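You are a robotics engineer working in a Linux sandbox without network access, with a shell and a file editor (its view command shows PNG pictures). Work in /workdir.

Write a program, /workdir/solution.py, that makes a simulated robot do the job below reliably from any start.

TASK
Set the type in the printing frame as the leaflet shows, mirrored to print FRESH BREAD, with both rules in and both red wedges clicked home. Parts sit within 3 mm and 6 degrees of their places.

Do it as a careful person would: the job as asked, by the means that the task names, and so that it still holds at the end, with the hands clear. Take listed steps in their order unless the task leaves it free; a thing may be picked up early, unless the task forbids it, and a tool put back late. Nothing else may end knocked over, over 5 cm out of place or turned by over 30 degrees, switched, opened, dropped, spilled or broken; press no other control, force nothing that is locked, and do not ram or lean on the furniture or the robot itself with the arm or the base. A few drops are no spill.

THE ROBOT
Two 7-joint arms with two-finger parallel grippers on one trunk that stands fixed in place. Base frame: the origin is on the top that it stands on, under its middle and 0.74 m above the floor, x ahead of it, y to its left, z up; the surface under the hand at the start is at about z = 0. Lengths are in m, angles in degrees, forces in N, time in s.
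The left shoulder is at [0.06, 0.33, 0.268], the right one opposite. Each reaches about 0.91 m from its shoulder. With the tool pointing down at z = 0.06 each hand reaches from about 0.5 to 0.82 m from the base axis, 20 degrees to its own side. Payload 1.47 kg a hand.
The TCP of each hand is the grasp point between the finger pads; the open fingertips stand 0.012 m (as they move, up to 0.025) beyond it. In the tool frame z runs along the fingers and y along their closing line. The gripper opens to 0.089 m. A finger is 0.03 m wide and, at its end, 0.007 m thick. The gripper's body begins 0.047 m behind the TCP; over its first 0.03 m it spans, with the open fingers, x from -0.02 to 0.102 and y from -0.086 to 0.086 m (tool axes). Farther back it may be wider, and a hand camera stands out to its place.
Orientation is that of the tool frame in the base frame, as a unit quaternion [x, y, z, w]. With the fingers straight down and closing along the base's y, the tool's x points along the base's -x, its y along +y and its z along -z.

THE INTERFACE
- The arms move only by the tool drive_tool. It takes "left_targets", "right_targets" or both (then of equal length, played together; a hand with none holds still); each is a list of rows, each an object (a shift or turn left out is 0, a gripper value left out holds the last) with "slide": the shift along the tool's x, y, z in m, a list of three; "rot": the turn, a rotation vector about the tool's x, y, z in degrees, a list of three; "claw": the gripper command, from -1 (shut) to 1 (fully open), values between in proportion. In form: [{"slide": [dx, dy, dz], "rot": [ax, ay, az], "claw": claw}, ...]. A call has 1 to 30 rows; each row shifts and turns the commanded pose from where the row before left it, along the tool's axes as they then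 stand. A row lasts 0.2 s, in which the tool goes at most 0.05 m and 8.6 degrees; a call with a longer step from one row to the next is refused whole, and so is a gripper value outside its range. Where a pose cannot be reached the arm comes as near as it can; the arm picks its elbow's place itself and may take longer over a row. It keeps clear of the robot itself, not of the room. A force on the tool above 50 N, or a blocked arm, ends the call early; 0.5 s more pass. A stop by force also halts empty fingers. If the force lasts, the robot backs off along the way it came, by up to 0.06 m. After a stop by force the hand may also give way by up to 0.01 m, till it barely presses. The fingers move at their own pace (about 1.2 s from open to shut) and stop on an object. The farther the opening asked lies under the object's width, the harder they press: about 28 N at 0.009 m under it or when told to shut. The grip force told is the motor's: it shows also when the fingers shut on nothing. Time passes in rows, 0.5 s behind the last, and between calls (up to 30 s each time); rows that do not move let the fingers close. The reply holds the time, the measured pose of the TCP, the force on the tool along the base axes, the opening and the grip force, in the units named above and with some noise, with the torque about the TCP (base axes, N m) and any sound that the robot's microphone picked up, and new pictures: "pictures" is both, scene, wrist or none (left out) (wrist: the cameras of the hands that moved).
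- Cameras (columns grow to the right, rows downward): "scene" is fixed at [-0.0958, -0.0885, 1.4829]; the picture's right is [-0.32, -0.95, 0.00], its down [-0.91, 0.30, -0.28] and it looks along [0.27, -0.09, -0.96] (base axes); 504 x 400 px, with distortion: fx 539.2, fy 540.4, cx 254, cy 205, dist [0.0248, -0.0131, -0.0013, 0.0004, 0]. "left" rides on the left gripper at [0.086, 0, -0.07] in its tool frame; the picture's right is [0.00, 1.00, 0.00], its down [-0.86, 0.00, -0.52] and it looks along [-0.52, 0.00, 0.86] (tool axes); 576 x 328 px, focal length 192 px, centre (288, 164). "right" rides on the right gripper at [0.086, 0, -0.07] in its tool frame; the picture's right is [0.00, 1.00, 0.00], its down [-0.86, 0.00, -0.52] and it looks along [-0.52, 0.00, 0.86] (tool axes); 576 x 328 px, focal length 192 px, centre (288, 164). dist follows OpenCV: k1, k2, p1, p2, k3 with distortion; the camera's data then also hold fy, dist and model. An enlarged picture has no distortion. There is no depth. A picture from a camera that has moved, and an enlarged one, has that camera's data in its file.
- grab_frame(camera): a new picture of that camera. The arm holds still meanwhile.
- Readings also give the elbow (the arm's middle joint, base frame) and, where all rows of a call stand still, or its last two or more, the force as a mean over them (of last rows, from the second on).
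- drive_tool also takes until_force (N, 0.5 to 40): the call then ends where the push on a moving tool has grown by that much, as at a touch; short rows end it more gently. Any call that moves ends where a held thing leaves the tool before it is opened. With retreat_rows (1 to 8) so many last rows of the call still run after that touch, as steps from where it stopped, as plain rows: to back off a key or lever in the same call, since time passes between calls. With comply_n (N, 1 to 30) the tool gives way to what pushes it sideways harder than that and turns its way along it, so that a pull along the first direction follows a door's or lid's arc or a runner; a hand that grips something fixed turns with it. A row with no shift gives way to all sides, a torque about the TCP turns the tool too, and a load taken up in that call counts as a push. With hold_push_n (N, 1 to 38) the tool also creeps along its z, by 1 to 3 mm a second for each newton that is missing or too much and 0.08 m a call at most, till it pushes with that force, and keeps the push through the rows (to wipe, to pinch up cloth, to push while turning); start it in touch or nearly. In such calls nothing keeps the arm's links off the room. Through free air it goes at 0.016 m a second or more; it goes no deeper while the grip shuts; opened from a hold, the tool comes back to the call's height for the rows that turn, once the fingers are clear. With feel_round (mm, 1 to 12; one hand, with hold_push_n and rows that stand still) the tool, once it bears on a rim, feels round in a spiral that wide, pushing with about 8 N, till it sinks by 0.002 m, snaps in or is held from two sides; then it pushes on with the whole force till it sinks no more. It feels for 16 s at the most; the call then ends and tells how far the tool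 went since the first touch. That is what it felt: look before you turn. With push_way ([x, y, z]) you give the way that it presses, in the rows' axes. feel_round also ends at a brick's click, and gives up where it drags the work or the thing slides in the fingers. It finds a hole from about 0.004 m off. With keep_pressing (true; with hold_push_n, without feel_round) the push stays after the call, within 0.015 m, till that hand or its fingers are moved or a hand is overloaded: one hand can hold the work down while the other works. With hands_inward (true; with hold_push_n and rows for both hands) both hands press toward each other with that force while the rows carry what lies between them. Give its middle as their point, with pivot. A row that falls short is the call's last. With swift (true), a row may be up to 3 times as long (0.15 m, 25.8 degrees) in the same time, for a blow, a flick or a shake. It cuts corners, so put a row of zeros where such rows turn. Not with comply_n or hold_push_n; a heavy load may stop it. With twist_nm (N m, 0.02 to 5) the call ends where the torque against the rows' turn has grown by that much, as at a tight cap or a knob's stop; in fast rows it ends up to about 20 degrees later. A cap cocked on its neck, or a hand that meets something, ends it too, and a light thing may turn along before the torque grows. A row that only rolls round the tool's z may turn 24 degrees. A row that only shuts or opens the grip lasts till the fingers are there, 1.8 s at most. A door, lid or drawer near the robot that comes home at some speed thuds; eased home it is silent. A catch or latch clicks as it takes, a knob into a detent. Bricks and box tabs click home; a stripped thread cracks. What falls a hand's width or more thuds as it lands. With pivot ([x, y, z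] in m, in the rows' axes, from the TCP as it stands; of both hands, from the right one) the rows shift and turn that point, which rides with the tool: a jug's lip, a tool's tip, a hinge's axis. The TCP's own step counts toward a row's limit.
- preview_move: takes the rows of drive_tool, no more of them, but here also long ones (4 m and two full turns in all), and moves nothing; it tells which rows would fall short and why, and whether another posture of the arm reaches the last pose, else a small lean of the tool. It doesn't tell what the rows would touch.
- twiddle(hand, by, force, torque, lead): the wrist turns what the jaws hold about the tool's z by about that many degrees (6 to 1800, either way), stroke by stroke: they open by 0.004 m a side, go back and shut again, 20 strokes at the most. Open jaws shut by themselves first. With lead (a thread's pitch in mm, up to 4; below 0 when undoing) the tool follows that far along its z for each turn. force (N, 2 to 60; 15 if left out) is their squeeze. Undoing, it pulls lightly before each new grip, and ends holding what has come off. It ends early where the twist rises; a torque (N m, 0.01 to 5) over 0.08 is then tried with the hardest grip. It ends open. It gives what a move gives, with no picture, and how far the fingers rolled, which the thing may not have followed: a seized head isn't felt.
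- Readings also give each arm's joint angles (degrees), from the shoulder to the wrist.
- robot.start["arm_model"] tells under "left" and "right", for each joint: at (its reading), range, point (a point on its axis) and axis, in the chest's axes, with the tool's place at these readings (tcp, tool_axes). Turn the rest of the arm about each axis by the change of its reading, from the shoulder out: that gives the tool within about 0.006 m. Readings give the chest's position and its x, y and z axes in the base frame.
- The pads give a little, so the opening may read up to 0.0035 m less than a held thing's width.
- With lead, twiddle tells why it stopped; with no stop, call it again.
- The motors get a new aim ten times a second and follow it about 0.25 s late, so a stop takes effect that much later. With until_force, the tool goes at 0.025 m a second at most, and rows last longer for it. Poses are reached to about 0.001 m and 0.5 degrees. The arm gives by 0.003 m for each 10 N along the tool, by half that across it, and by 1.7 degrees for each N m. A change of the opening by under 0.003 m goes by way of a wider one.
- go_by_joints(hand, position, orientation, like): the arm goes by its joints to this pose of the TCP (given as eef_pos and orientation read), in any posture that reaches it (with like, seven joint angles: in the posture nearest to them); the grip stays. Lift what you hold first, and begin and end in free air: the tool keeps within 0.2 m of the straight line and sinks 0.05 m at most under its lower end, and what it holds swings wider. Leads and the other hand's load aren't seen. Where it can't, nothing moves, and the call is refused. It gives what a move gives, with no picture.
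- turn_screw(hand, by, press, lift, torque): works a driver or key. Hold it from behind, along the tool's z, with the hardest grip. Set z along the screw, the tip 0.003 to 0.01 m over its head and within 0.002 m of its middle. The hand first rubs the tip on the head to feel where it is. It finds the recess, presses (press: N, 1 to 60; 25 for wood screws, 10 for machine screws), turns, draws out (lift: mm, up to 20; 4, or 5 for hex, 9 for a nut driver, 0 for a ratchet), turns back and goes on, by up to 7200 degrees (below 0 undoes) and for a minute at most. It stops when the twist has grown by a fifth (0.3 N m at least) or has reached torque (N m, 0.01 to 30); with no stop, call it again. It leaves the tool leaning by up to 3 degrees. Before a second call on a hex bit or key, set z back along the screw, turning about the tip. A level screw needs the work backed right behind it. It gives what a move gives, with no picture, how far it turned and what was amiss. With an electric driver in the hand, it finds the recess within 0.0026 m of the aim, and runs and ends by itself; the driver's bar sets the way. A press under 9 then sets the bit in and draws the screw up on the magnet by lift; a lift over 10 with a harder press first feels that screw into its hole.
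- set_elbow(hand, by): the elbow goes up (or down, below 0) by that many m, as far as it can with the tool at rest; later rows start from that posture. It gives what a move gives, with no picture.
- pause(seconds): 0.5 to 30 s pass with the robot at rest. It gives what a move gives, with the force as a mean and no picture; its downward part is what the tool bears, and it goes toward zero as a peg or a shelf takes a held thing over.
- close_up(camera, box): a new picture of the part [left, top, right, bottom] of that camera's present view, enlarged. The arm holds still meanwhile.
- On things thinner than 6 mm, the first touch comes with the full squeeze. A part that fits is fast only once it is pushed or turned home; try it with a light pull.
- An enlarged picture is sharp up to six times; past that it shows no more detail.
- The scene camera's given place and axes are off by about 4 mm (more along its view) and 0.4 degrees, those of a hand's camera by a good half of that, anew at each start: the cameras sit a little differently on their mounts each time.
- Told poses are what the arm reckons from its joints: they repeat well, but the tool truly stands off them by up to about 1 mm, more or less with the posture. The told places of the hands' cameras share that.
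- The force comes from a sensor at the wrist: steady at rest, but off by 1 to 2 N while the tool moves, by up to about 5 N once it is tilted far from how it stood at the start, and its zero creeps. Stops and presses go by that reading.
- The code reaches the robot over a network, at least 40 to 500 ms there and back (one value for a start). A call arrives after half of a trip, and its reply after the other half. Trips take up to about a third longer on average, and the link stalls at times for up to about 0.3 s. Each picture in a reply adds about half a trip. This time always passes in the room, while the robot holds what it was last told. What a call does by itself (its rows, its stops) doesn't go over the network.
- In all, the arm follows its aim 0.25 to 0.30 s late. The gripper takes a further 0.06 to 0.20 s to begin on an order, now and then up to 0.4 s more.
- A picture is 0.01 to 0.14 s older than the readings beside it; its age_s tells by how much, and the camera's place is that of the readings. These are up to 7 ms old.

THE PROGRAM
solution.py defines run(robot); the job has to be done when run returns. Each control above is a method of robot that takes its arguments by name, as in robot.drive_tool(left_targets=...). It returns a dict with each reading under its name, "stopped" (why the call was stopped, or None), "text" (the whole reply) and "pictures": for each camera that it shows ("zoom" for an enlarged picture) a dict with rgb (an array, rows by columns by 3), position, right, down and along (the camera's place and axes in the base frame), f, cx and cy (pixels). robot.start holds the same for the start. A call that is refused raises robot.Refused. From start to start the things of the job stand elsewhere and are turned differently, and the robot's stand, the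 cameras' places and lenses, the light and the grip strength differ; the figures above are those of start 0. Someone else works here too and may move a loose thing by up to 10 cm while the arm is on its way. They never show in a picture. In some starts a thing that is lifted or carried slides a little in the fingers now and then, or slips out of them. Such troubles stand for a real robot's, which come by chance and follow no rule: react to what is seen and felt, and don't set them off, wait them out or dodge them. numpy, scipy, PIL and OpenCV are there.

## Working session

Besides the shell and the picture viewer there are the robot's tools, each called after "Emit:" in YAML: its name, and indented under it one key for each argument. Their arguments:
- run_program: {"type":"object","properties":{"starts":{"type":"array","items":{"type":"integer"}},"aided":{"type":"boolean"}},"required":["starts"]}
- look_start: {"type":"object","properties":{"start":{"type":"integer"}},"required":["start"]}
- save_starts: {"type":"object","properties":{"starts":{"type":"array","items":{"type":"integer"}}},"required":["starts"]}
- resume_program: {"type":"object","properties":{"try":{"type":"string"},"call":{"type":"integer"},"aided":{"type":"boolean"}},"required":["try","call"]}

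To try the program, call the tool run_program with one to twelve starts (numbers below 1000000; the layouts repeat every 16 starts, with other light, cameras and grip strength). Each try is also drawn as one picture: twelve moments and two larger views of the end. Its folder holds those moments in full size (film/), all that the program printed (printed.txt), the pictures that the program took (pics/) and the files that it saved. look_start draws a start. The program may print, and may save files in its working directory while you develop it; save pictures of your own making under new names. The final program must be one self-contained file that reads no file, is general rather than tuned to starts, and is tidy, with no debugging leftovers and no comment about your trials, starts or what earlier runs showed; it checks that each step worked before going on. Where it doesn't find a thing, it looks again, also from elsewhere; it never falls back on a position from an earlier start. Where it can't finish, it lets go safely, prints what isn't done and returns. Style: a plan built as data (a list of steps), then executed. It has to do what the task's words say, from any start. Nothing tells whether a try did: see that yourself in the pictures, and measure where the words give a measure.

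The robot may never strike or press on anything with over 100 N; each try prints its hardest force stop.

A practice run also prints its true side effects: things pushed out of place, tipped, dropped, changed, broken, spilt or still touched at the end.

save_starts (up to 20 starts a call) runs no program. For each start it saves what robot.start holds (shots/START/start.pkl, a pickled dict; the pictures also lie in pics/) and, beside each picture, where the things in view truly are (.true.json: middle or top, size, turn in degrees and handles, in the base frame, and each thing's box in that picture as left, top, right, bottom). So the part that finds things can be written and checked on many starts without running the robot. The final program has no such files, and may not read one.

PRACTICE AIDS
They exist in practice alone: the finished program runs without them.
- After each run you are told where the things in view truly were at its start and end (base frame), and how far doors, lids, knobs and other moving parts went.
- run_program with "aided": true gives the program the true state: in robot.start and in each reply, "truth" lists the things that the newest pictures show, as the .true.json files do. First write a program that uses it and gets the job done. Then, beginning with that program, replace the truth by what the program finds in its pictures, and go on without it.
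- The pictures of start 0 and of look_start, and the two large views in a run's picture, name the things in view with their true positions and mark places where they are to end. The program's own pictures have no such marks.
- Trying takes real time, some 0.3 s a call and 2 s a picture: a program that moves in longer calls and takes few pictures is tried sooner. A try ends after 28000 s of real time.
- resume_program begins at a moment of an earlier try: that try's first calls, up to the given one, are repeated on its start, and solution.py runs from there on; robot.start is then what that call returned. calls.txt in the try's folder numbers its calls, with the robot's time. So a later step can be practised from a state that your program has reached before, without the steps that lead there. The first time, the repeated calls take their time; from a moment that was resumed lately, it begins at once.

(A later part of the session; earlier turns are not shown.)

```bash
cd /workdir/runs; echo == 228; cut -c1-260 032_start228/log.txt | grep -v "identify.*None" | grep -i -B8 -A8 "force on\|above\|over 50\|exceed\|blocked" | head -60; echo == 225;  cut -c1-230 032_start225/log.txt | grep -v "identify.*None" | grep -B6 -A3 "^## Trouble.*stopped"; cut -c1-200 032_start225/log.txt | sed -n '/set_part (the wedge in the near/,/set_part (the rule/p' | grep -v "identify.*None" | head -90
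```

```text
== 228
  < identify (right, type, [ 0.33 -0.51 -0.  ]) -> Part(B <0.3316 -0.5062 0.0003 y150.3 t0.5>)
    drive 6 {'until_force': 6} <0.3332 -0.5063 0.0370 y150.5 t179.8> F [0.5, 0.1, 0.3] w 0.0469  
> insert (right, the B in the near row) t=373 cpu=29 sw [8, 41]
    fit sight_load B pic 130 [ 0.16 -0.71 -2.52] [-0.07  1.06 -0.08] sup 0.98
    fit sight_frame frame pic 131 [ 0.07 -0.45  0.45] [ 0.01 -0.03 -0.  ] sup 0.94
    drive 4 {'until_force': 6} <0.2847 -0.0654 0.0623 y-89.8 t178.9> F [0.5, 0.4, 0.1] w 0.036  
    settle [ 0.27  0.08 -0.94] [ 0.08 -0.05 -0.03] 0.0s
    drive 10 {'until_force': 8} <0.2847 -0.0650 0.0562 y-89.8 t178.9> F [0.2, 0.3, 0.4] w 0.036 row 7 (right hand): TOUCH 
    drive 3 {'hold_push_n': 8, 'feel_round': 2.5} <0.2847 -0.0658 0.0447 y-90.2 t177.9> F [-1.6, -1.5, 5.1] w 0.036 row 3 (right hand): the force on the tool passed its limit at 69 N (the readings are from after the stop) ['the right tool went since the first 
    drive 3 {} <0.2846 -0.0662 0.0500 y-90.2 t177.9> F [-1.0, 0.5, -0.4] w 0.036  ['stops so far: 1, the hardest at 69 N']
    drive 4 {'until_force': 5} <0.2847 -0.0676 0.0502 y-90.2 t178.0> F [-2.9, 2.8, 0.2] w 0.036  ['stops so far: 1, the hardest at 69 N']
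    drive 7 {'until_force': 4} <0.2845 -0.0674 0.0448 y-90.2 t178.1> F [-0.7, 1.8, 0.5] w 0.036 row 7 (right hand): TOUCH ['stops so far: 1, the hardest at 69 N']
    drive 1 {} <0.2852 -0.0689 0.0448 y-90.2 t178.1> F [0.1, 0.3, 0.1] w 0.0429  ['stops so far: 1, the hardest at 69 N']
    drive 6 {} <0.2851 -0.0684 0.0902 y-90.2 t178.1> F [0.6, 0.3, 0.1] w 0.0429  ['stops so far: 1, the hardest at 69 N']
  < insert  -> Part(B <0.2837 -0.0700 0.0059 y-90.2 t0.8>)
    fit sight_frame frame pic 132 [ 0.02 -0.21  0.28] [ 0.03 -0.05 -0.01] sup 0.91
    fit shows_seated B pic 133 [0.46 1.02 2.7 ] [0.02 1.38 0.25] sup 1.00
== 225
> find_parts (None) t=497 cpu=31 sw [19, 42]
    drive 25 {} <0.2697 -0.6238 0.3225 y125.2 t164.8> F [0.6, 0.3, 0.6] w 0.0428  ['head pan, tilt: [6.5, 65.2]']
> pick (Move(0.9 left Hold(kind='R', face='foot', turn=180, pitch=0, slant=0, depth=0.007, slide=0.0) <0.3384 -0.2654 0.0033 y-22.3 t0.0> <0.2323 0.1100 0.0080 y-90.4 t0.0>)) t=506 cpu=31 sw [19, 9]
    drive 1 {} <0.2674 0.6250 0.3207 y-125.4 t164.9> F [-0.1, 0.2, 0.4] w 0.0467  ['head pan, tilt: [6.5, 65.2]']
    unreachable left [54.89  0.36  0.32 -0.31] -> [-64.98   0.66   0.08  42.71   0.     0.     0.  ]
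    drive 49 {} <0.3505 -0.2531 0.3191 y159.3 t179.9> F [-0.1, 0.0, 0.5] w 0.0467  ['left hand out of reach, approached as far as the arm can: row 13 (row 13: the arm is stretched; short by 0.017 m and 1.0 degrees)', 'head pan, ti
## Trouble with the R in the near row: the left hand was stopped on its way.
> find_parts (None) t=520 cpu=31 sw [52, 9]
    drive 35 {} <0.2686 0.6253 0.3161 y-125.3 t165.4> F [-0.1, -0.4, 0.1] w 0.0467  ['head pan, tilt: [6.5, 65.2]']
> pick (Move(1.1 right Hold(kind='R', face='foot', turn=0, pitch=0, slant=0, depth=0.007, slide=0.0) <0.3384 -0.2654 0.0033 y-22.3 t0.0> <0.2323 0.1100 0.0080 y-90.4 t0.0>)) t=530 cpu=31 sw [16, 9]
> set_part (the wedge in the near row) t=771 cpu=37 sw [9, 30]
> find_parts (None) t=771 cpu=37 sw [9, 30]
> pick (Move(1.3 left Hold(kind='wedge', face='foot', turn=180, pitch=0, slant=0, depth=0.007, slide=0.0) <0.5143 -0.0602 -0.0005 y-108.7 t0.0> <0.2331 0.2306 0.0080 y-90.4 t0.0>)) t=771 cpu=37 sw [9,
    drive 1 {} <0.2867 0.2316 0.0922 y90.0 t179.5> F [0.1, 0.2, 0.5] w 0.0467  ['head pan, tilt: [6.5, 65.2]']
    drive 12 {} <0.5173 -0.0526 0.0829 y71.4 t179.7> F [0.2, 0.0, 0.4] w 0.0467  ['head pan, tilt: [6.5, 65.2]']
  < identify (left, wedge, [ 0.51 -0.06 -0.  ]) -> Part(wedge <0.5148 -0.0591 0.0001 y71.5 t0.5>)
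    drive 3 {} <0.5167 -0.0523 0.0569 y71.4 t179.7> F [0.2, 0.1, 0.6] w 0.0467  ['head pan, tilt: [6.5, 65.2]']
    drive 7 {'until_force': 6} <0.5172 -0.0530 0.0381 y71.4 t179.8> F [0.4, 0.3, 0.4] w 0.0467  ['head pan, tilt: [6.5, 65.2]']
    drive 1 {} <0.5170 -0.0529 0.0380 y71.7 t179.7> F [0.3, 0.2, 0.9] w 0.0361  ['head pan, tilt: [6.5, 65.2]']
    drive 4 {} <0.5167 -0.0531 0.0788 y71.7 t179.7> F [0.3, 0.0, 0.2] w 0.0361  ['head pan, tilt: [6.5, 65.2]']
> insert (left, the wedge in the near row) t=788 cpu=38 sw [16, 30]
    drive 20 {} <0.2350 0.2369 0.0757 y89.4 t179.5> F [0.1, 0.2, 0.5] w 0.0361  ['head pan, tilt: [6.5, 65.2]']
    fit sight_load wedge pic 157 [-0.15 -0.94  0.07] [-0.22 -0.24 -0.2 ] sup 1.00
    fit sight_frame frame pic 158 [ 0.72 -0.42  0.33] [-0.12 -0.09  0.32] sup 0.99
    drive 1 {} <0.2332 0.2354 0.0748 y90.3 t179.7> F [0.3, 0.3, 0.3] w 0.0361  ['head pan, tilt: [6.5, 65.2]']
    drive 4 {'until_force': 6} <0.2326 0.2368 0.0674 y90.3 t179.7> F [0.0, 0.2, 0.5] w 0.0361  ["left hand out of reach, approached as far as the arm can: row 3 (row 3: the arm would meet the robot's 
    drive 2 {} <0.2326 0.2366 0.0675 y90.3 t179.7> F [0.1, 0.1, 0.4] w 0.0361  ['head pan, tilt: [6.5, 65.2]']
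    drive 2 {} <0.2326 0.2366 0.0675 y90.3 t179.7> F [0.1, 0.1, 0.4] w 0.0361  ['head pan, tilt: [6.5, 65.2]']
    drive 2 {} <0.2326 0.2366 0.0675 y90.3 t179.7> F [0.0, 0.1, 0.4] w 0.0361  ['head pan, tilt: [6.5, 65.2]']
    drive 2 {} <0.2326 0.2366 0.0675 y90.3 t179.7> F [0.1, 0.1, 0.4] w 0.0361  ['head pan, tilt: [6.5, 65.2]']
    drive 2 {} <0.2326 0.2366 0.0675 y90.3 t179.7> F [0.2, 0.0, 0.3] w 0.0361  ['head pan, tilt: [6.5, 65.2]']
    drive 2 {} <0.2326 0.2366 0.0675 y90.3 t179.7> F [0.1, 0.1, 0.4] w 0.0361  ['head pan, tilt: [6.5, 65.2]']
    settle [-0.55  0.44 -7.18] [-0.35 -0.09 -0.17] 8.0s
    drive 16 {'until_force': 8} <0.2326 0.2366 0.0675 y90.3 t179.7> F [0.1, 0.2, 0.4] w 0.0361  ['head pan, tilt: [6.5, 65.2]']
    drive 3 {'hold_push_n': 8, 'feel_round': 2.5} <0.2330 0.2364 0.0663 y90.3 t179.7> F [0.3, 0.2, 0.4] w 0.0361  ["left hand out of reach, approached as far as the arm can: row 1, 2, 3 (row 1: the ar
    drive 3 {} <0.2327 0.2367 0.0898 y90.3 t179.7> F [0.2, -0.1, 0.2] w 0.0361  ['head pan, tilt: [6.5, 65.2]']
    fit sight_load wedge pic 159 [ 0.02  0.13 -0.18] [ 0.01 -0.21  0.04] sup 1.00
    fit sight_frame frame pic 160 [ 0.7  -0.46  0.13] [-0.13 -0.08  0.33] sup 0.99
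    drive 4 {} <0.2332 0.2355 0.0743 y90.3 t179.5> F [0.4, 0.2, 0.3] w 0.0361  ['head pan, tilt: [6.5, 65.2]']
    drive 4 {'until_force': 6} <0.2331 0.2358 0.0678 y89.8 t179.5> F [0.3, 0.2, 0.4] w 0.0361  ["left hand out of reach, approached as far as the arm can: row 3 (row 3: the arm would meet the robot's 
    drive 2 {} <0.2332 0.2357 0.0679 y89.8 t179.5> F [0.3, 0.3, 0.4] w 0.0361  ['head pan, tilt: [6.5, 65.2]']
    drive 2 {} <0.2332 0.2357 0.0679 y89.8 t179.5> F [0.2, 0.2, 0.4] w 0.0361  ['head pan, tilt: [6.5, 65.2]']
    drive 2 {} <0.2332 0.2357 0.0679 y89.8 t179.5> F [0.3, 0.3, 0.5] w 0.0361  ['head pan, tilt: [6.5, 65.2]']
    drive 2 {} <0.2332 0.2357 0.0679 y89.8 t179.5> F [0.3, 0.2, 0.5] w 0.0361  ['head pan, tilt: [6.5, 65.2]']
    drive 2 {} <0.2332 0.2357 0.0679 y89.8 t179.5> F [0.3, 0.4, 0.3] w 0.0361  ['head pan, tilt: [6.5, 65.2]']
    drive 2 {} <0.2332 0.2357 0.0679 y89.8 t179.5> F [0.3, 0.2, 0.3] w 0.0361  ['head pan, tilt: [6.5, 65.2]']
    settle [ 0.22 -0.32 -7.56] [0.25 0.05 0.28] 8.3s
    drive 16 {'until_force': 8} <0.2332 0.2357 0.0679 y89.8 t179.5> F [0.3, 0.2, 0.4] w 0.0361  ['head pan, tilt: [6.5, 65.2]']
    drive 3 {'hold_push_n': 8, 'feel_round': 2.5} <0.2364 0.2329 0.0639 y89.8 t179.5> F [0.2, 0.2, 0.3] w 0.0361  ["left hand out of reach, approached as far as the arm can: row 1, 2, 3 (row 1: the ar
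    drive 3 {} <0.2331 0.2362 0.0847 y89.8 t179.7> F [0.3, 0.0, 0.1] w 0.0361  ['head pan, tilt: [6.5, 65.2]']
    fit sight_load wedge pic 161 [0.23 0.39 0.24] [-0.07 -0.15  0.04] sup 1.00
    fit sight_frame frame pic 162 [ 0.6  -0.22  0.29] [-0.14 -0.06  0.32] sup 0.99
    drive 3 {} <0.2332 0.2357 0.0739 y89.8 t179.5> F [0.5, 0.3, 0.4] w 0.0361  ['head pan, tilt: [6.5, 65.2]']
    drive 4 {'until_force': 6} <0.2330 0.2363 0.0680 y90.4 t179.5> F [0.2, 0.4, 0.2] w 0.0361  ["left hand out of reach, approached as far as the arm can: row 3 (row 3: the arm would meet the robot's 
    drive 2 {} <0.2331 0.2362 0.0682 y90.4 t179.4> F [0.4, 0.3, 0.2] w 0.0361  ['head pan, tilt: [6.5, 65.2]']
    drive 2 {} <0.2331 0.2362 0.0682 y90.4 t179.4> F [0.5, 0.4, 0.2] w 0.0361  ['head pan, tilt: [6.5, 65.2]']
    drive 2 {} <0.2331 0.2362 0.0682 y90.4 t179.4> F [0.5, 0.4, 0.2] w 0.0361  ['head pan, tilt: [6.5, 65.2]']
    drive 2 {} <0.2331 0.2362 0.0682 y90.4 t179.4> F [0.4, 0.3, 0.2] w 0.0361  ['head pan, tilt: [6.5, 65.2]']
    drive 2 {} <0.2331 0.2362 0.0682 y90.4 t179.4> F [0.4, 0.2, 0.1] w 0.0361  ['head pan, tilt: [6.5, 65.2]']
    drive 2 {} <0.2331 0.2362 0.0682 y90.4 t179.4> F [0.5, 0.3, 0.1] w 0.0361  ['head pan, tilt: [6.5, 65.2]']
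    settle [-0.08 -0.4  -7.89] [ 0.26  0.13 -0.33] 8.1s
    drive 16 {'until_force': 8} <0.2331 0.2362 0.0682 y90.4 t179.4> F [0.4, 0.3, 0.1] w 0.0361  ['head pan, tilt: [6.5, 65.2]']
    drive 3 {'hold_push_n': 8, 'feel_round': 2.5} <0.2348 0.2336 0.0655 y90.3 t179.4> F [0.4, 0.4, 0.2] w 0.0361  ["left hand out of reach, approached as far as the arm can: row 1, 2, 3 (row 1: the ar
    drive 3 {} <0.2331 0.2366 0.0874 y90.3 t179.4> F [0.3, 0.5, 0.3] w 0.0361  ['head pan, tilt: [6.5, 65.2]']
## Trouble with the wedge in the near row: the wedge in the near row does not go in.
> put_down (left, <0.3200 0.3000 0.0000 y90.0 t0.0>) t=888 cpu=38 sw [26, 30]
    drive 30 {} <0.3199 0.2925 0.0779 y-89.8 t179.4> F [0.2, 0.3, 0.3] w 0.0361  ['head pan, tilt: [6.5, 65.2]']
    drive 2 {} <0.3196 0.2935 0.0607 y-90.0 t179.3> F [0.4, 0.3, 0.2] w 0.0361  ['head pan, tilt: [6.5, 65.2]']
    drive 15 {'until_force': 4} <0.3193 0.2938 0.0380 y-90.0 t179.3> F [0.1, 0.0, 1.3] w 0.0361 row 14 (left hand): TOUCH ['head pan, tilt: [6.5, 65.2]']
    drive 1 {} <0.3193 0.2940 0.0380 y-90.0 t179.2> F [0.3, 0.2, 0.4] w 0.0481  ['head pan, tilt: [6.5, 65.2]']
    drive 6 {} <0.3190 0.2931 0.0829 y-90.0 t179.2> F [0.2, 0.4, 0.2] w 0.0481  ['head pan, tilt: [6.5, 65.2]']
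> find_parts ([0.32 0.3  0.  ]) t=905 cpu=38 sw [56, 30]
    drive 13 {} <0.3328 0.2998 0.1492 y179.9 t179.6> F [0.5, 0.1, 0.3] w 0.0481  ['head pan, tilt: [6.5, 65.2]']
    drive 1 {} <0.3328 0.2998 0.1491 y180.0 t179.6> F [0.5, 0.3, 0.4] w 0.0888  ['head pan, tilt: [6.5, 65.2]']
  < identify (left, type, [0.32 0.42 0.  ]) -> Part(K <0.3189 0.4200 0.0038 y-83.9 t0.5>)
> examine (wedge, [0.32 0.3  0.  ]) t=911 cpu=39 sw [32, 30]
    drive 13 {} <0.3239 0.3131 0.0903 y90.3 t179.9> F [0.2, 0.4, 0.3] w 0.0888  ['head pan, tilt: [6.5, 65.2]']
    drive 12 {} <0.3088 0.2976 0.0917 y179.7 t179.8> F [0.3, 0.0, 0.2] w 0.0888  ['head pan, tilt: [6.5, 65.2]']
    drive 13 {} <0.3242 0.2841 0.0921 y-89.8 t179.6> F [0.5, 0.3, 0.5] w 0.0888  ['head pan, tilt: [6.5, 65.2]']
    drive 12 {} <0.2675 0.6263 0.3185 y-125.0 t165.3> F [0.4, 0.0, 0.0] w 0.0888  ['head pan, tilt: [6.5, 65.2]']
    unreachable right [-54.78   0.36   0.32  -0.22] -> [ 66.2    0.69   0.09 113.8    0.     0.     0.  ]
    fallen wedge [165, 166, 167] 0.996 foot <0.3184 0.2990 0.0001 y90.1 t0.3> | foot 0.996 t1, foot 0.996 t0, foot 0.996 t0, foot 0.996 t0, foot 0.996 t0, top 0.973 t5, top 0.973 t5
> pick (Move(1.9 left Hold(kind='wedge', face='foot', turn=0, pitch=0, slant=0, depth=0.007, slide=0.0) <0.3184 0.2990 0.0001 y90.1 t0.0> <0.2331 0.2306 0.0080 y-90.4 t0.0>)) t=931 cpu=45 sw [6, 30]
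    drive 1 {} <0.2682 0.6259 0.3184 y-125.0 t165.3> F [0.6, 0.2, 0.4] w 0.0465  ['head pan, tilt: [6.5, 65.2]']
    drive 20 {} <0.3171 0.2930 0.0833 y90.1 t179.7> F [0.8, 0.2, 0.3] w 0.0465  ['head pan, tilt: [6.5, 65.2]']
  < identify (left, wedge, [0.32 0.3  0.  ]) -> Part(wedge <0.3184 0.2988 0.0005 y90.2 t0.2>)
    drive 3 {} <0.3186 0.2921 0.0563 y90.1 t179.8> F [0.4, 0.2, 0.4] w 0.0465  ['head pan, tilt: [6.5, 65.2]']
    drive 6 {'until_force': 6} <0.3190 0.2917 0.0388 y90.1 t179.8> F [0.5, 0.0, 0.5] w 0.0465  ['head pan, tilt: [6.5, 65.2]']
    drive 1 {} <0.3195 0.2918 0.0388 y90.1 t179.9> F [0.5, 0.1, 1.0] w 0.0361  ['head pan, tilt: [6.5, 65.2]']
    drive 4 {} <0.3178 0.2919 0.0786 y90.1 t179.9> F [0.5, 0.0, 0.2] w 0.0361  ['head pan, tilt: [6.5, 65.2]']
> insert (left, the wedge in the near row) t=954 cpu=45 sw [14, 30]
    drive 30 {} <0.2334 0.2374 0.0783 y-90.4 t179.7> F [0.4, 0.2, 0.1] w 0.0361  ['head pan, tilt: [6.5, 65.2]']
    fit sight_load wedge pic 169 [ 1.51 -1.14 -0.86] [0.21 0.3  0.28] sup 1.00
    fit sight_frame frame pic 170 [ 0.07 -0.74  0.41] [ 0.04 -0.03  0.3 ] sup 0.66
    drive 1 {} <0.2336 0.2386 0.0757 y-90.4 t179.5> F [0.5, 0.4, 0.1] w 0.0361  ['head pan, tilt: [6.5, 65.2]']
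    drive 4 {'until_force': 6} <0.2326 0.2384 0.0714 y-90.4 t179.6> F [0.6, 0.1, 0.2] w 0.0361  ["left hand out of reach, approached as far as the arm can: row 3 (row 3: the arm would meet the robot's
    drive 2 {} <0.2327 0.2384 0.0715 y-90.4 t179.6> F [0.5, 0.1, 0.2] w 0.0361  ["left hand out of reach, approached as far as the arm can: row 1 (row 1: the arm would meet the robot's body; short by 
    drive 2 {} <0.2327 0.2383 0.0715 y-90.4 t179.6> F [0.6, 0.1, 0.4] w 0.0361  ["left hand out of reach, approached as far as the arm can: row 1 (row 1: the arm would meet the robot's body; short by 
    drive 2 {} <0.2327 0.2384 0.0715 y-90.4 t179.6> F [0.5, 0.0, 0.3] w 0.0361  ["left hand out of reach, approached as far as the arm can: row 1 (row 1: the arm would meet the robot's body; short by 
    drive 2 {} <0.2327 0.2384 0.0715 y-90.4 t179.6> F [0.5, 0.0, 0.2] w 0.0361  ["left hand out of reach, approached as far as the arm can: row 1 (row 1: the arm would meet the robot's body; short by 
```

```bash
cd /workdir/dev; ls; wc -l p*.py; cat p6_job.py
```

```text
all.py
base.py
build.sh
d.py
drop.py
e1.py
e2.py
e3.py
e4.py
e40.py
e41.py
e5.py
e50.py
e51.py
e52.py
e53.py
e54.py
e6.py
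e7.py
e8.py
e9.py
ed.py
ed1.py
ed2.py
fallen.py
g1.py
mk.sh
mkglyph.py
old1
old2
old3
old4
old5
p0_head.py
p1_glyphs.py
p2_geom.py
p3_vision.py
p4_arm.py
p5_table.py
p6_job.py
p7_plan.py
res.py
t1.py
t10.py
t11.py
t12.py
t13.py
t14.py
t15.py
t2.py
t20.py
t21.py
t22.py
t23.py
t24.py
t25.py
t26.py
t27.py
t28.py
t29.py
t3.py
t30.py
t31.py
t32.py
t33.py
t34.py
t35.py
t36.py
t37.py
t38.py
t39.py
t4.py
t40.py
t41.py
t42.py
t43.py
t44.py
t45.py
t5.py
t50.py
t51.py
t52.py
t53.py
t54.py
t55.py
t56.py
t57.py
t6.py
t60.py
t61.py
t62.py
t63.py
t64.py
t7.py
t8.py
t9.py
tail.py
top.py
v.py
   42 p0_head.py
   36 p1_glyphs.py
  204 p2_geom.py
  554 p3_vision.py
  161 p4_arm.py
  132 p5_table.py
  670 p6_job.py
   52 p7_plan.py
 1851 total


# ---------------------------------------------------------------- the job

HIGH = 0.32         # a height of the TCP that clears everything
HOVER = 0.045       # how far short of a grasp the hand stops to look
SPARE = 0.011       # how much wider than a part the fingers open
TIPPING = -30       # the tool's lean for taking a part that it is to turn up by a right angle
PARK = (55, 0.36, HIGH)
ALIKE = (0.12, 0.12, 0.12, 0.055)   # how far the columns of two poses may differ for them to count as one
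TURNS, PITCHES = (0, 90, 180, 270), (0, -12, 12, -24, 24)
MAKESHIFTS = [list(product((-15, 15, -28, 28), [0.007], [0.0])),
              list(product((0, -15, 15, -28, 28), (0.007, 0.0042), (0.0, -0.28, 0.28))),
              list(product((0, -15, 15), (0.007, 0.0042), (-0.44, 0.44)))]

# Where the hands look from, round by round: bearing toward their own side, radius and height.
LOOKOUTS = [[(-50, 0.38, HIGH), (0, 0.36, HIGH), (50, 0.36, HIGH)],
            [(-25, 0.26, HIGH), (25, 0.26, HIGH)],
            [(-70, 0.28, HIGH), (-25, 0.48, HIGH), (25, 0.48, HIGH), (80, 0.30, HIGH)]]


def behind(tool, height):
    """The tool drawn back along the fingers until it stands that much higher."""
    return tool @ pose_of((0, 0, height / tool[2, 2]))


def raised(pose, height):
    return shifted(pose, (0, 0, height))


def carrying_height(kind):
    """Low, so that a part that slips has no long fall, yet clear of the set type even if it sags."""
    return 0.039 + 0.06 * SIZES[kind][0]


@dataclass(frozen=True)
class Hold:
    """A way to grip a part that lies on some face: the tool's turn against it, and its lean.

    The other entries make do in a tight spot: pads aslant to the part, a shallow grip, or one off the middle.
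    """
    kind: str
    face: str
    turn: int
    pitch: int
    slant: int = 0
    depth: float = 0.007
    slide: float = 0.0      # as a share of the part's length along the pads

    @property
    def width(self):
        return laid(self.kind, self.face)[1][1 if self.turn % 180 == 0 else 0]

    @property
    def length(self):
        return laid(self.kind, self.face)[1][0 if self.turn % 180 == 0 else 1]

    @property
    def tool(self):
        """The tool's pose in the part's frame before the fingers close."""
        return self.tool_at(self.slant)

    @property
    def closed(self):
        """The same once the pads have squared the part."""
        return self.tool_at(0)

    def tool_at(self, slant):
        """The fingers keep clear of where a letter's right neighbour will be."""
        pose, (width, _, height) = laid(self.kind, self.face)
        depth = self.depth + np.abs(np.sin(np.radians([self.pitch, self.slant]))) @ (-0.006, self.width / 2)
        if self.pitch == TIPPING:
            tip = np.maximum(carry(pose, (0, 0, 0.0125)), (-1, -1, max(0.008, height - 0.03)))
        elif self.face == 'foot':
            tip = (min(0.0, width / 2 - 0.0165) if self.turn % 180 == 0 else 0.0, 0, SIZES[self.kind][2] - depth)
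        else:
            tip = (0, 0, height - depth)
        return (inverse(pose) @ pose_of(tip, self.turn) @ DOWN
                @ pose_of((self.slide * self.length, 0, 0), 0, self.pitch, slant)
                @ pose_of((0, 0, -fingertip(self.width))))


@dataclass(frozen=True, eq=False)
class Move:
    """An arm takes a part from one pose to another."""
    strain: float
    arm: Arm
    part: Part
    hold: Hold
    start: np.ndarray
    end: np.ndarray = None


def easiest_first(moves):
    return sorted((move for move in moves if move.strain < np.inf), key=lambda move: move.strain)


class Job:
    def __init__(self, robot, places):
        self.places = places
        self.arms = [Arm(robot, side) for side in ('left', 'right')]
        self.table = Table([arm.shoulder for arm in self.arms])
        self.shunned = []       # (arm, tool pose) pairs that came to nothing with the part at hand

    # ------------------------------------------------------------ getting about

    def other(self, arm):
        return self.arms[arm is self.arms[0]]

    def shun(self, arm, tool, message, spot=None):
        """Notes a tool pose that is not to be tried again; returns the trouble to raise."""
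        self.shunned.append((arm, tool))
        return Trouble(message, spot)

    def room(self, arm, tools, opening, but=None):
        """The least gaps that the arm leaves to the tall things and to the low ones, in any of these tool poses."""
        hands, forearms = zip(*(arm.boxes(tool, opening) for tool in tools))
        return np.array([min(clearance(sum(hands, []), self.table.tall()), clearance(forearms, self.table.backdrop())),
                         clearance(sum(hands, []), self.table.low(but))])

    def route(self, arm, tool, beyond=(), tries=2):
        """Tool poses that lead, as low as may be, clear of everything to a pose, within reach of those beyond."""
        start, goal = arm.stance(), arm.stance(tool)
        needed = np.minimum((0.015, 0.006), self.room(arm, [arm.tool, tool], arm.opening) - 0.002)
        level = max(start[HEIGHT], goal[HEIGHT])
        groups = [] if self.table.leaflet is None else [[[start, goal]]]
        for height in [level] + [h for h in (0.13, 0.2, HIGH) if h > level] if groups else [HIGH]:
            groups.append([[start, np.r_[start[BEARING], radius or start[RADIUS], height, first[TWIST:]],
                            np.r_[goal[BEARING], radius or goal[RADIUS], height, second[TWIST:]], goal]
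                           for radius in (None, 0.36, 0.28, 0.21)
                           for first, second in ((start, goal), (goal, goal), (start, start))])
        for ways in groups:
            clear = (poses for poses in (arm.swing(way) or [tool] for way in ways)
                     if (self.room(arm, poses, arm.opening) >= needed).all())
            for poses in islice(clear, tries):
                if arm.reaches([*poses, *beyond]):
                    return poses
        return None

    def go(self, arm, tool, tries=12):
        """Takes a hand to a pose, if there is a way."""
        poses = self.route(arm, tool, tries=tries)
        if poses is None:
            return False
        ran = arm.follow(poses)
        self.check_load(arm)
        if not ran or gap_between(arm.tool, tool)[0] > 0.01:
            raise self.shun(arm, tool, f'the {arm.side} hand was stopped on its way')
        return True

    def travel(self, arm, tool):
        self.make_way(arm)
        if not self.go(arm, tool):
            raise self.shun(arm, tool, f'the {arm.side} hand finds no clear way')

    def visit(self, stops):
        """Takes the open hands to one (arm, tool pose) after another, leaving out those without a way."""
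        for arm, tool in stops:
            self.make_way(arm)
            if self.go(arm, tool, tries=2):
                if arm.opening < WIDEST - 0.005:
                    arm.open_to(WIDEST)
                yield arm

    def lookout(self, arm, bearing, radius, height):
        return arm.tool_at([arm.sign * bearing, radius, height, 0, 0, 15, 0])

    def park(self, arm):
        spot = self.lookout(arm, *PARK)
        if distance(arm.tool, spot) > 0.02 and not self.go(arm, spot):
            raise Trouble(f'the {arm.side} hand cannot get out of the way')
        if arm.swivel > 30:
            arm.straighten()

    def make_way(self, arm):
        self.park(self.other(arm))

    def inmost_first(self):
        return sorted(self.arms, key=lambda arm: arm.sign * arm.tool[1, 3])

    def clear_hands(self):
        for arm in self.inmost_first()[::-1]:
            self.park(arm)

    def strain(self, arm, tool, opening, but=None):
        """How awkward a tool pose is for the arm; infinite where it is out of the question."""
        stance = arm.stance(tool)
        across = -arm.sign * stance[BEARING]
        reach, apart = (distance(carry(tool, (0, 0, -0.25)), one.shoulder) for one in (arm, self.other(arm)))
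        if (abs(stance[TWIST]) > 165 or tool[2, 2] > -0.4 or not 0.175 < reach < 0.71 or apart < 0.22
                or (across > 76 and reach > 0.42)
                or any(one is arm and (np.abs(pose - tool) < ALIKE).all() for one, pose in self.shunned)
                or self.room(arm, [tool], opening, but).min() < -0.0005):
            return np.inf
        tight = 0.02 - clearance(gripper_boxes(tool, opening), self.table.tall())
        return ((stance[TWIST] / 150) ** 2 + np.linalg.norm(stance[4:]) / 8 + 100 * max(0, tight)
                + 40 * max(0, 0.22 - reach, 0.26 - apart) + 20 * max(0, reach - 0.62) + max(0, across - 68) / 4)

    def viewpoints(self, arms, target, pitches=(0, 20), heights=(0.22, 0.26, 0.32)):
        """Easy poses from which a hand's camera looks at a target, one to a side, as (arm, tool pose)."""
        stops = []
        for turn in TURNS:
            options = []
            for arm, pitch, height in product(arms, pitches, heights):
                tool = pose_of(yaw=yaw_of(target) + turn) @ DOWN @ pose_of(pitch=pitch)
                camera = tool @ arm.camera
                ray = camera[:3, 2] - 0.12 * camera[:3, 1]
                tool[:3, 3] = target[:3, 3] + ray * (height / ray[2]) - camera[:3, 3]
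                if self.room(arm, [tool], WIDEST).min() > 0.02:
                    options.append((self.strain(arm, tool, WIDEST) + 10 * height, arm, tool))
            stops += sorted(options, key=lambda option: option[0])[:1]
        return [(arm, tool) for cost, arm, tool in sorted(stops, key=lambda stop: stop[0]) if cost < np.inf]

    def circle(self, stops):
        """Visits viewpoints in the order that takes least turning."""
        return self.visit(sorted(stops, key=lambda stop: (stop[0].side, stop[0].stance(stop[1])[TWIST])))

    # ------------------------------------------------------------ finding things

    def find_frame(self):
        """Finds the frame by its yellow mark, and the leaflet behind it."""
        frames, views = [], []
        for lookout in sum(LOOKOUTS, []):
            for arm in self.visit((arm, self.lookout(arm, *lookout)) for arm in self.arms):
                views.append(arm.enlarge(np.r_[0, 0, arm.size], self.table.tall()))
                frames += [read_frame(views[-1], *mark) for mark in marks_in(views[-1])]
            pose, support = max(frames, key=lambda reading: reading[1], default=(None, 0.0))
            if support > 0.6:
                self.table.frame = pose_of((*pose[:2, 3], 0), yaw_of(pose))
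                score, foot = best_of(read_leaflet(view, self.table.frame) for view in views)
                if score > 0.05:
                    self.table.leaflet = foot
                    return
        raise Trouble('the frame or the leaflet is nowhere to be seen')

    def calibrate(self, arm):
        """Learns how the hand's camera sits, by looking at the frame from all sides."""
        frame, sightings = self.table.frame, []
        for _ in self.circle(self.viewpoints([arm], frame)):
            view = arm.look(corners(frame_box(frame)), self.table.tall())
            fits = [fit(view, 'frame', frame @ pose_of((x, 0, 0)), (0.01, 0.01, 0.005, 0.5, 0.5, 2),
                        (0.006, 0.004, 0.002, 0.001, 0.001)) for x in (-0.006, 0, 0.006)]
            pose, support = max(fits, key=lambda result: result[1])
            if support > 0.55:
                sightings.append((view.told, inverse(view.camera) @ pose))
        if not sightings:
            raise Trouble(f'the {arm.side} camera gets no good look at the frame')
        arm.mount, self.table.frame = calibrate(sightings, frame)

    def surplus(self, kind):
        """How many more loose parts of a kind are known than the empty places need."""
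        wanted = [place for place in self.places if place.kind == kind and place not in self.table.set]
        return len(self.table.lying(kind)) - len(wanted)

    def missing(self):
        return [kind for kind in SIZES if self.surplus(kind) < 0]

    def identify(self, arm, sort, spot):
        """Takes a close look at a spot of the ground, and enters the part that lies there."""
        screens = self.table.screens()
        view = arm.look(around(spot, 0.04), screens)
        if sort == 'wedge':
            like, pose, support = read_wedge(view, spot)
            return self.table.note('wedge', pose) if like > 0.85 and support > (0.2 if like > 0.94 else 0.4) else None
        matches = match_type(view, spot)
        if distance(matches[0][2], spot) > 0.008:
            matches = match_type(view, matches[0][2][:3, 3])
        like, kind, pose, support = read_letter(view, matches)
        stretch = next((pose for score, kind, pose in matches[:2] if kind == 'rule' and score > 0.5), None)
        if like > 0.86 and support > 0.4:
            return self.table.note(kind, pose)
        if stretch is None:
            return None
        view = arm.look(corners(box(stretch, (-0.16, -0.02, 0), (0.16, 0.02, 0.03))), screens)
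        like, pose, support = read_rule(view, stretch)
        return self.table.note('rule', pose) if like > 0.8 and support > 0.4 else None

    def examine(self, sort, spot):
        """Looks from all sides at something that may have fallen over, and enters it if it is a missing part."""
        kinds = [kind for kind in self.missing() if (kind == 'wedge') == (sort == 'wedge')]
        stops = self.viewpoints(self.arms, pose_of(spot), (-12, 0, 20), (0.16, 0.2, 0.26)) if kinds else []
        area = around(spot, 0.12 if 'rule' in kinds else 0.05)
        views = [arm.look(area, self.table.screens()) for arm in self.circle(stops)]
        if len(views) > 1:
            like, pose, kind = best_of((*read_fallen(views, kind, spot), kind) for kind in kinds)
            if like > 0.75:
                self.table.note(kind, pose)

    def doubts(self, view):
        """The known parts that may have been misread, or that something seems to lie on."""
        return ([part for part in self.table.loose if self.surplus(part.kind) > 0]
                + [part for part in self.table.set.values()
                   if part.kind in GLYPHS and likeness(view, part.kind, part.pose) < 0.55])
< truncated lines 403-513 >
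...up."""
        if face_of(rest) == 'foot':
            return any(move.strain < 2.5 for move in self.moves(self.grasps(part, rest, (0, 180), (0,)), goal))
        return any(move.strain < 6 and (FACES[face] @ move.hold.tool)[2, 2] < -0.4
                   for move in self.grasps(part, rest, TURNS, (TIPPING,))
                   for face in better_faces(part.kind, move.hold.face))

    def detours(self, part, goal):
        """Moves that lay a part where it is better off: a quarter turn nearer to upright, or easier to take."""
        face = face_of(part.pose)
        plans = [(new, (TIPPING,), [()]) for new in better_faces(part.kind, face)]
        for new, pitches, makeshifts in plans + [(face, PITCHES, makeshifts) for makeshifts in ([()], *MAKESHIFTS)]:
            grasps = self.grasps(part, part.pose, TURNS, pitches, makeshifts)[:40]
            options = (self.moves(grasps, rest)[:3] for rest in islice(self.bare_spots(part, new, goal), 600))
            good = (moves for moves in options if moves and self.leads_on(part, moves[0].end, goal))
            for moves in islice(good, 5 if grasps and new != face else 40 if grasps else 0):
                yield from moves

    # ------------------------------------------------------------ handling

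    def check_load(self, arm):
        if arm.load and arm.opening < 0.006:
            kind, arm.load = arm.load.kind, None
            if arm.opening > 0.002:     # it still hangs by its raised ink
                arm.follow([raised(arm.tool, 0.043 - arm.tool[2, 3])], 0.002, until_force=3)
                arm.open_to(SPARE)
            arm.rise(0.002)     # the robot ends a move at the loss, if it has not done so yet
            raise Trouble(f'the {kind} slipped out of the fingers', arm.tool[:3, 3])

    def sight_part(self, arm, part):
        """Looks at a loose part anew; returns what lies there now, if anything."""
        self.table.loose.remove(part)
        middle, half = part.box
        if part.kind == 'rule' and face_of(part.pose) == 'foot':
            like, pose, support = read_rule(arm.look(corners((middle, half + [0.025, 0.01, 0]))), part.pose)
            return self.table.note('rule', pose) if like > 0.7 and support > (0.15 if like > 0.88 else 0.4) else None
        if tilt_of(levelled(part.kind, part.pose)) > (16 if part.kind in GLYPHS else 8):
            view = arm.look(corners((middle, half + 0.015)), self.table.screens())
            like, pose = fit_sketch([view], part.kind, part.pose, height=0.0005)
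            if like > 0.75 or part.kind not in GLYPHS:
                return self.table.note(part.kind, pose) if like > 0.75 else None
        return self.identify(arm, 'wedge' if part.kind == 'wedge' else 'type', part.pose[:3, 3])

    def pick(self, move):
        """Looks at the part once more from close by, grips it and lifts it."""
        arm, hold, spot = move.arm, move.hold, move.start[:3, 3]
        arm.open_to(hold.width + SPARE)
        self.travel(arm, behind(move.start @ hold.tool, HOVER))
        part = self.sight_part(arm, move.part)
        if part is None or part.kind != hold.kind:
            raise Trouble(f'the {hold.kind} is no longer where it was', spot)
        seen = levelled(part.kind, part.pose)
        if part.kind in ('rule', 'wedge') and gap_between(seen, move.start)[1] > 120:
            seen = seen @ pose_of(yaw=180)
        tool = seen @ hold.tool
        if (gap_between(seen, move.start)[1] > 20 or not self.fingers_fit(part, hold, seen)
                or self.room(arm, [tool], hold.width + SPARE, part).min() < -0.002):
            raise Trouble(f'the {hold.kind} lies otherwise than it did')
        arm.follow([behind(tool, HOVER - 0.01), behind(tool, 0.018)], 0.01)
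        arm.settle(behind(tool, 0.018))
        touched = not arm.follow([tool], 0.003, until_force=6)
        there = gap_between(arm.tool, tool)[0] < 0.003
        if there:
            arm.open_to(0)
            if -0.004 < arm.opening - hold.width < (0.008 if hold.slant else 0.002):
                self.table.loose.remove(part)
                arm.load = Part(part.kind, inverse(hold.closed))
                lift = max(carrying_height(part.kind) - footing(part.kind, seen)[2, 3], 0.02)
                arm.follow([raised(tool, lift)], 0.012)
                return self.check_load(arm)
            arm.open_to(hold.width + SPARE)
        arm.follow([behind(tool, HOVER)], 0.012)
        if there or touched:
            raise self.shun(arm, tool, f'the fingers missed the {hold.kind}', spot)
        raise self.shun(arm, tool, f'the {arm.side} hand falls short of the {hold.kind}')

    def let_go(self, arm, spare):
        """Opens the fingers a little and draws them back; returns the part where it is thought to be."""
        part = Part(arm.load.kind, arm.tool @ arm.load.pose)
        arm.load = None
        arm.open_to(arm.opening + 0.001 + spare)
        arm.rise(HOVER)
        return part

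    def lower(self, arm, rest):
        """Lowers the held part toward a resting place until it touches, and lets go of it."""
        arm.follow([raised(rest, -0.006) @ inverse(arm.load.pose)], 0.002, until_force=4)
        self.check_load(arm)
        self.table.note(self.let_go(arm, SPARE).kind, rest)

    def put_down(self, arm, rest):
        tool = rest @ inverse(arm.load.pose)
        self.travel(arm, raised(tool, carrying_height(arm.load.kind)))
        arm.follow([raised(tool, 0.022)], 0.01)
        self.lower(arm, rest)

    def unload(self, tries=16):
        """Lifts low hands clear and puts down what one still holds, on a bare spot if it can; returns where."""
        for arm in self.arms:
            lowest = min(corners(a_box)[:, 2].min() for a_box in arm.boxes(arm.tool, arm.opening)[0])
            if lowest < 0.037:
                arm.rise(0.04 - lowest)
                self.check_load(arm)
            if arm.load:
                part, grip = Part(arm.load.kind, arm.tool @ arm.load.pose), inverse(arm.load.pose)
                rests = (rest for rest in self.bare_spots(part, face_of(part.pose), part.pose)
                         if self.strain(arm, rest @ grip, arm.opening) < 5)
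                for rest in islice(rests, tries):
                    if self.route(arm, raised(rest @ grip, HOVER), [rest @ grip]):
                        self.put_down(arm, rest)
                        return rest[:3, 3]
                self.lower(arm, raised(part.pose, -footing(part.kind, part.pose)[2, 3]))
                return part.pose[:3, 3]
        return None

    # ------------------------------------------------------------ setting the type

    def sight_frame(self, arm, place=None):
        """The frame as the hand's camera sees it, as a whole or about a place."""
        frame = self.table.frame
        x, reach = (place.x, max(0.07, SIZES[place.kind][0] / 2 + 0.03)) if place else (0.0, 0.11)
        area = box(frame, (max(x - reach, -0.11), -0.095, 0.019), (min(x + reach, 0.11), 0.095, 0.019))
        others = self.table.parts() + ([part_box(arm.load.kind, arm.tool @ arm.load.pose)] if arm.load else [])
        return fit(arm.look(corners(area), self.table.tall()), 'frame', frame,
                   (0.0015, 0.0015, 0.0007, 0.15, 0.15, 0.3), (0.003, 0.002, 0.001, 0.001), others)[0]

    def sight_load(self, arm):
        """Sees how the part sits in the fingers."""
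        kind, guess = arm.load.kind, arm.tool @ arm.load.pose
        middle, half = part_box(kind, guess)
        view = arm.look(corners((middle, half + [0.02 if kind == 'rule' else 0.007, 0.005, 0.005])))
        if kind == 'wedge':     # the pads mirror its red and blur the edges next to them
            pose, support = best_fit(view, kind, guess, (0.004, 0.001, 0.002, 0.7, 1, 0.7), SHIFTS, axes=[1])
        else:
            pose, support = best_fit(view, kind, guess, (0.004, 0.001, 0.002, 0.7, 3, 0.7), SHIFTS, (0, -7, 7, -14, 14))
        if support < 0.45:
            raise Trouble(f'the {kind} does not sit in the fingers as it should')
        arm.load.pose = inverse(arm.tool) @ pose

    def enter(self, arm, place):
        """Lowers the held part into the mouth of its pocket; returns the part's pose once seated."""
        aside = pose_of((-0.0035 if place.kind in GLYPHS else 0.0, 0, 0))
        slack, force = ((0.0004, 0.0004, 0.001, 0.25), 4) if place.kind == 'rule' else ((0.001, 0.0005, 0.001, 0.8), 8)
        for _ in range(3):
            self.sight_load(arm)
            frame = self.sight_frame(arm, place)
            entry = place.pose(frame) @ aside @ inverse(arm.load.pose)
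            if clearance(finger_boxes(entry, arm.opening), [frame_box(frame)]) < -0.003:
                raise Trouble(f'the {place.kind} sits too deep in the fingers')
            arm.follow([raised(entry, 0.028)], 0.005)
            arm.settle(raised(entry, 0.028))
            if arm.follow([raised(entry, 0.015)], 0.004, until_force=6):
                arm.settle(raised(entry, 0.014), slack, 6)
            self.check_load(arm)
            arm.follow([raised(arm.tool, entry[2, 3] + 0.003 - arm.tool[2, 3])], 0.0012, until_force=force)
            self.check_load(arm)
            if arm.tool[2, 3] - entry[2, 3] > 0.007:
                arm.drive([{}] * 3, hold_push_n=8, feel_round=2.5, push_way=(-arm.tool[2, :3]).tolist())
                self.check_load(arm)
            if arm.tool[2, 3] - entry[2, 3] < 0.007:
                return place.pose(frame)
            arm.rise(0.024)
            self.check_load(arm)
        raise self.shun(arm, entry, f'{place} does not go in')

    def close_gap(self, arm, seat):
        """Slides the held letter along its row, just off the floor, up to its neighbour."""
        for _ in range(3):
            x, _, z = carry(inverse(seat), (arm.tool @ arm.load.pose)[:3, 3])
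            if x > -0.0012:
                return
            arm.follow([raised(arm.tool, 0.003 - z)] if z < 0.0015 else [], 0.002)
            arm.follow([shifted(arm.tool, seat[:3, 0] * (0.0003 - x))], 0.001, until_force=5)
            self.check_load(arm)

    def press_home(self, arm):
        """Presses a wedge down until it clicks; where no click is heard, tries it with a light pull."""
        for force in (20, 35):
            if not arm.clicked:
                arm.follow([raised(arm.tool, -0.02)], 0.001, until_force=force)
        if not arm.clicked and arm.follow([raised(arm.tool, 0.007)], 0.001, until_force=5):
            raise Trouble('the wedge does not click home')

    def insert(self, arm, place):
        """Sets the held part in its pocket: a letter next to its neighbour, a wedge clicked home."""
        above = raised(place.pose(self.table.frame), carrying_height(place.kind) - FRAME_FLOOR)
        self.travel(arm, above @ inverse(arm.load.pose))
        arm.clicked = False
        seat = self.enter(arm, place)
        if place.kind in GLYPHS:
            self.close_gap(arm, seat)
        if not arm.clicked:
            arm.follow([raised(arm.tool, -0.008)], 0.0012, until_force=4)
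        if place.kind == 'wedge':
            self.press_home(arm)
        return self.let_go(arm, 0.006)

    def shows_seated(self, view, frame, place):
        """Whether a picture shows the part of a place sitting in it."""
        part, seat = self.table.set[place], place.pose(frame)
        part.pose, support = best_fit(view, part.kind, part.pose, (0.003, 0.002, 0.002, 2, 2, 3), SHIFTS,
                                      others=self.table.parts(part) + [frame_box(frame)])
        if part.kind not in GLYPHS and gap_between(seat, part.pose)[1] > 90:
            seat = seat @ pose_of(yaw=180)
        off = carry(inverse(seat), part.box[0][:3, 3]) - [0, 0, part.box[1][2] + 0.0008]
        return support > 0.4 and (np.abs(off) < [0.0024, 0.0022, 0.0024]).all() and gap_between(seat, part.pose)[1] < 4

    def sits_well(self, arm, place):
        """Takes a close look at a part in the frame, and tells whether it sits in its place."""
        frame, (middle, half) = self.sight_frame(arm, place), self.table.set[place].box
        return self.shows_seated(arm.look(corners((middle, half + 0.008))), frame, place)

    def bring(self, place):
        """Moves a part of the right kind one leg on; tells whether it now sits in its place."""
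        goal, parts = place.pose(self.table.frame), self.table.lying(place.kind)
        parts = [part for part in parts if any(map(self.table.on_frame, corners(part.box)))] or parts
        upright = [part for part in parts if face_of(part.pose) == 'foot']
        move = self.doable(self.moves([grasp for part in upright
                                       for grasp in self.grasps(part, part.pose, (0, 180), PITCHES[:3])], goal))
        if move:
            self.pick(move)
            self.table.set[place] = self.insert(move.arm, place)
            if self.sits_well(move.arm, place) or move.arm.clicked:
                return True
            raise Trouble('it does not sit as it should', self.table.set.pop(place).pose[:3, 3])
        for part in reversed(upright or parts):
            move = self.doable(self.detours(part, goal))
            if move:
                self.pick(move)
                self.put_down(move.arm, move.end)
                if part.kind == 'wedge':    # which way up it lies shows only from several sides
                    self.find_parts(move.end[:3, 3])
                return False
        self.shunned.clear()
        raise Trouble(f'the {place.kind} is out of reach', parts[0].pose[:3, 3])

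    def set_part(self, place):
        """Brings a part to its place, taking stock again whenever something goes wrong."""
        trouble, spot, self.shunned = Trouble('it takes too many moves'), None, []
        for _ in range(14):
            try:
                rest = self.unload()
                spot = spot if rest is None else rest
                for arm in self.arms:
                    if arm.swivel > 60:
                        self.park(arm)
                self.find_parts(spot)
                spot = None
                if self.bring(place):
                    return
            except Lost:
                raise
            except Trouble as error:
                trouble, spot = error, spot if error.spot is None else error.spot
                print(f'Trouble with {place}: {trouble}.')
        raise trouble

    def proofread(self):
        """Looks over the whole frame once more, and closer and from elsewhere at whatever seems amiss."""
        doubtful = self.places
        for arm in self.visit(self.viewpoints(self.arms, self.table.frame)):
            frame, view = self.sight_frame(arm), arm.look(corners(frame_box(self.table.frame)))
            doubtful = [place for place in doubtful
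                        if not (self.shows_seated(view, frame, place) or self.sits_well(arm, place))]
            if not doubtful:
                return
        raise Trouble('out of place: ' + ', '.join(map(str, doubtful)))
```

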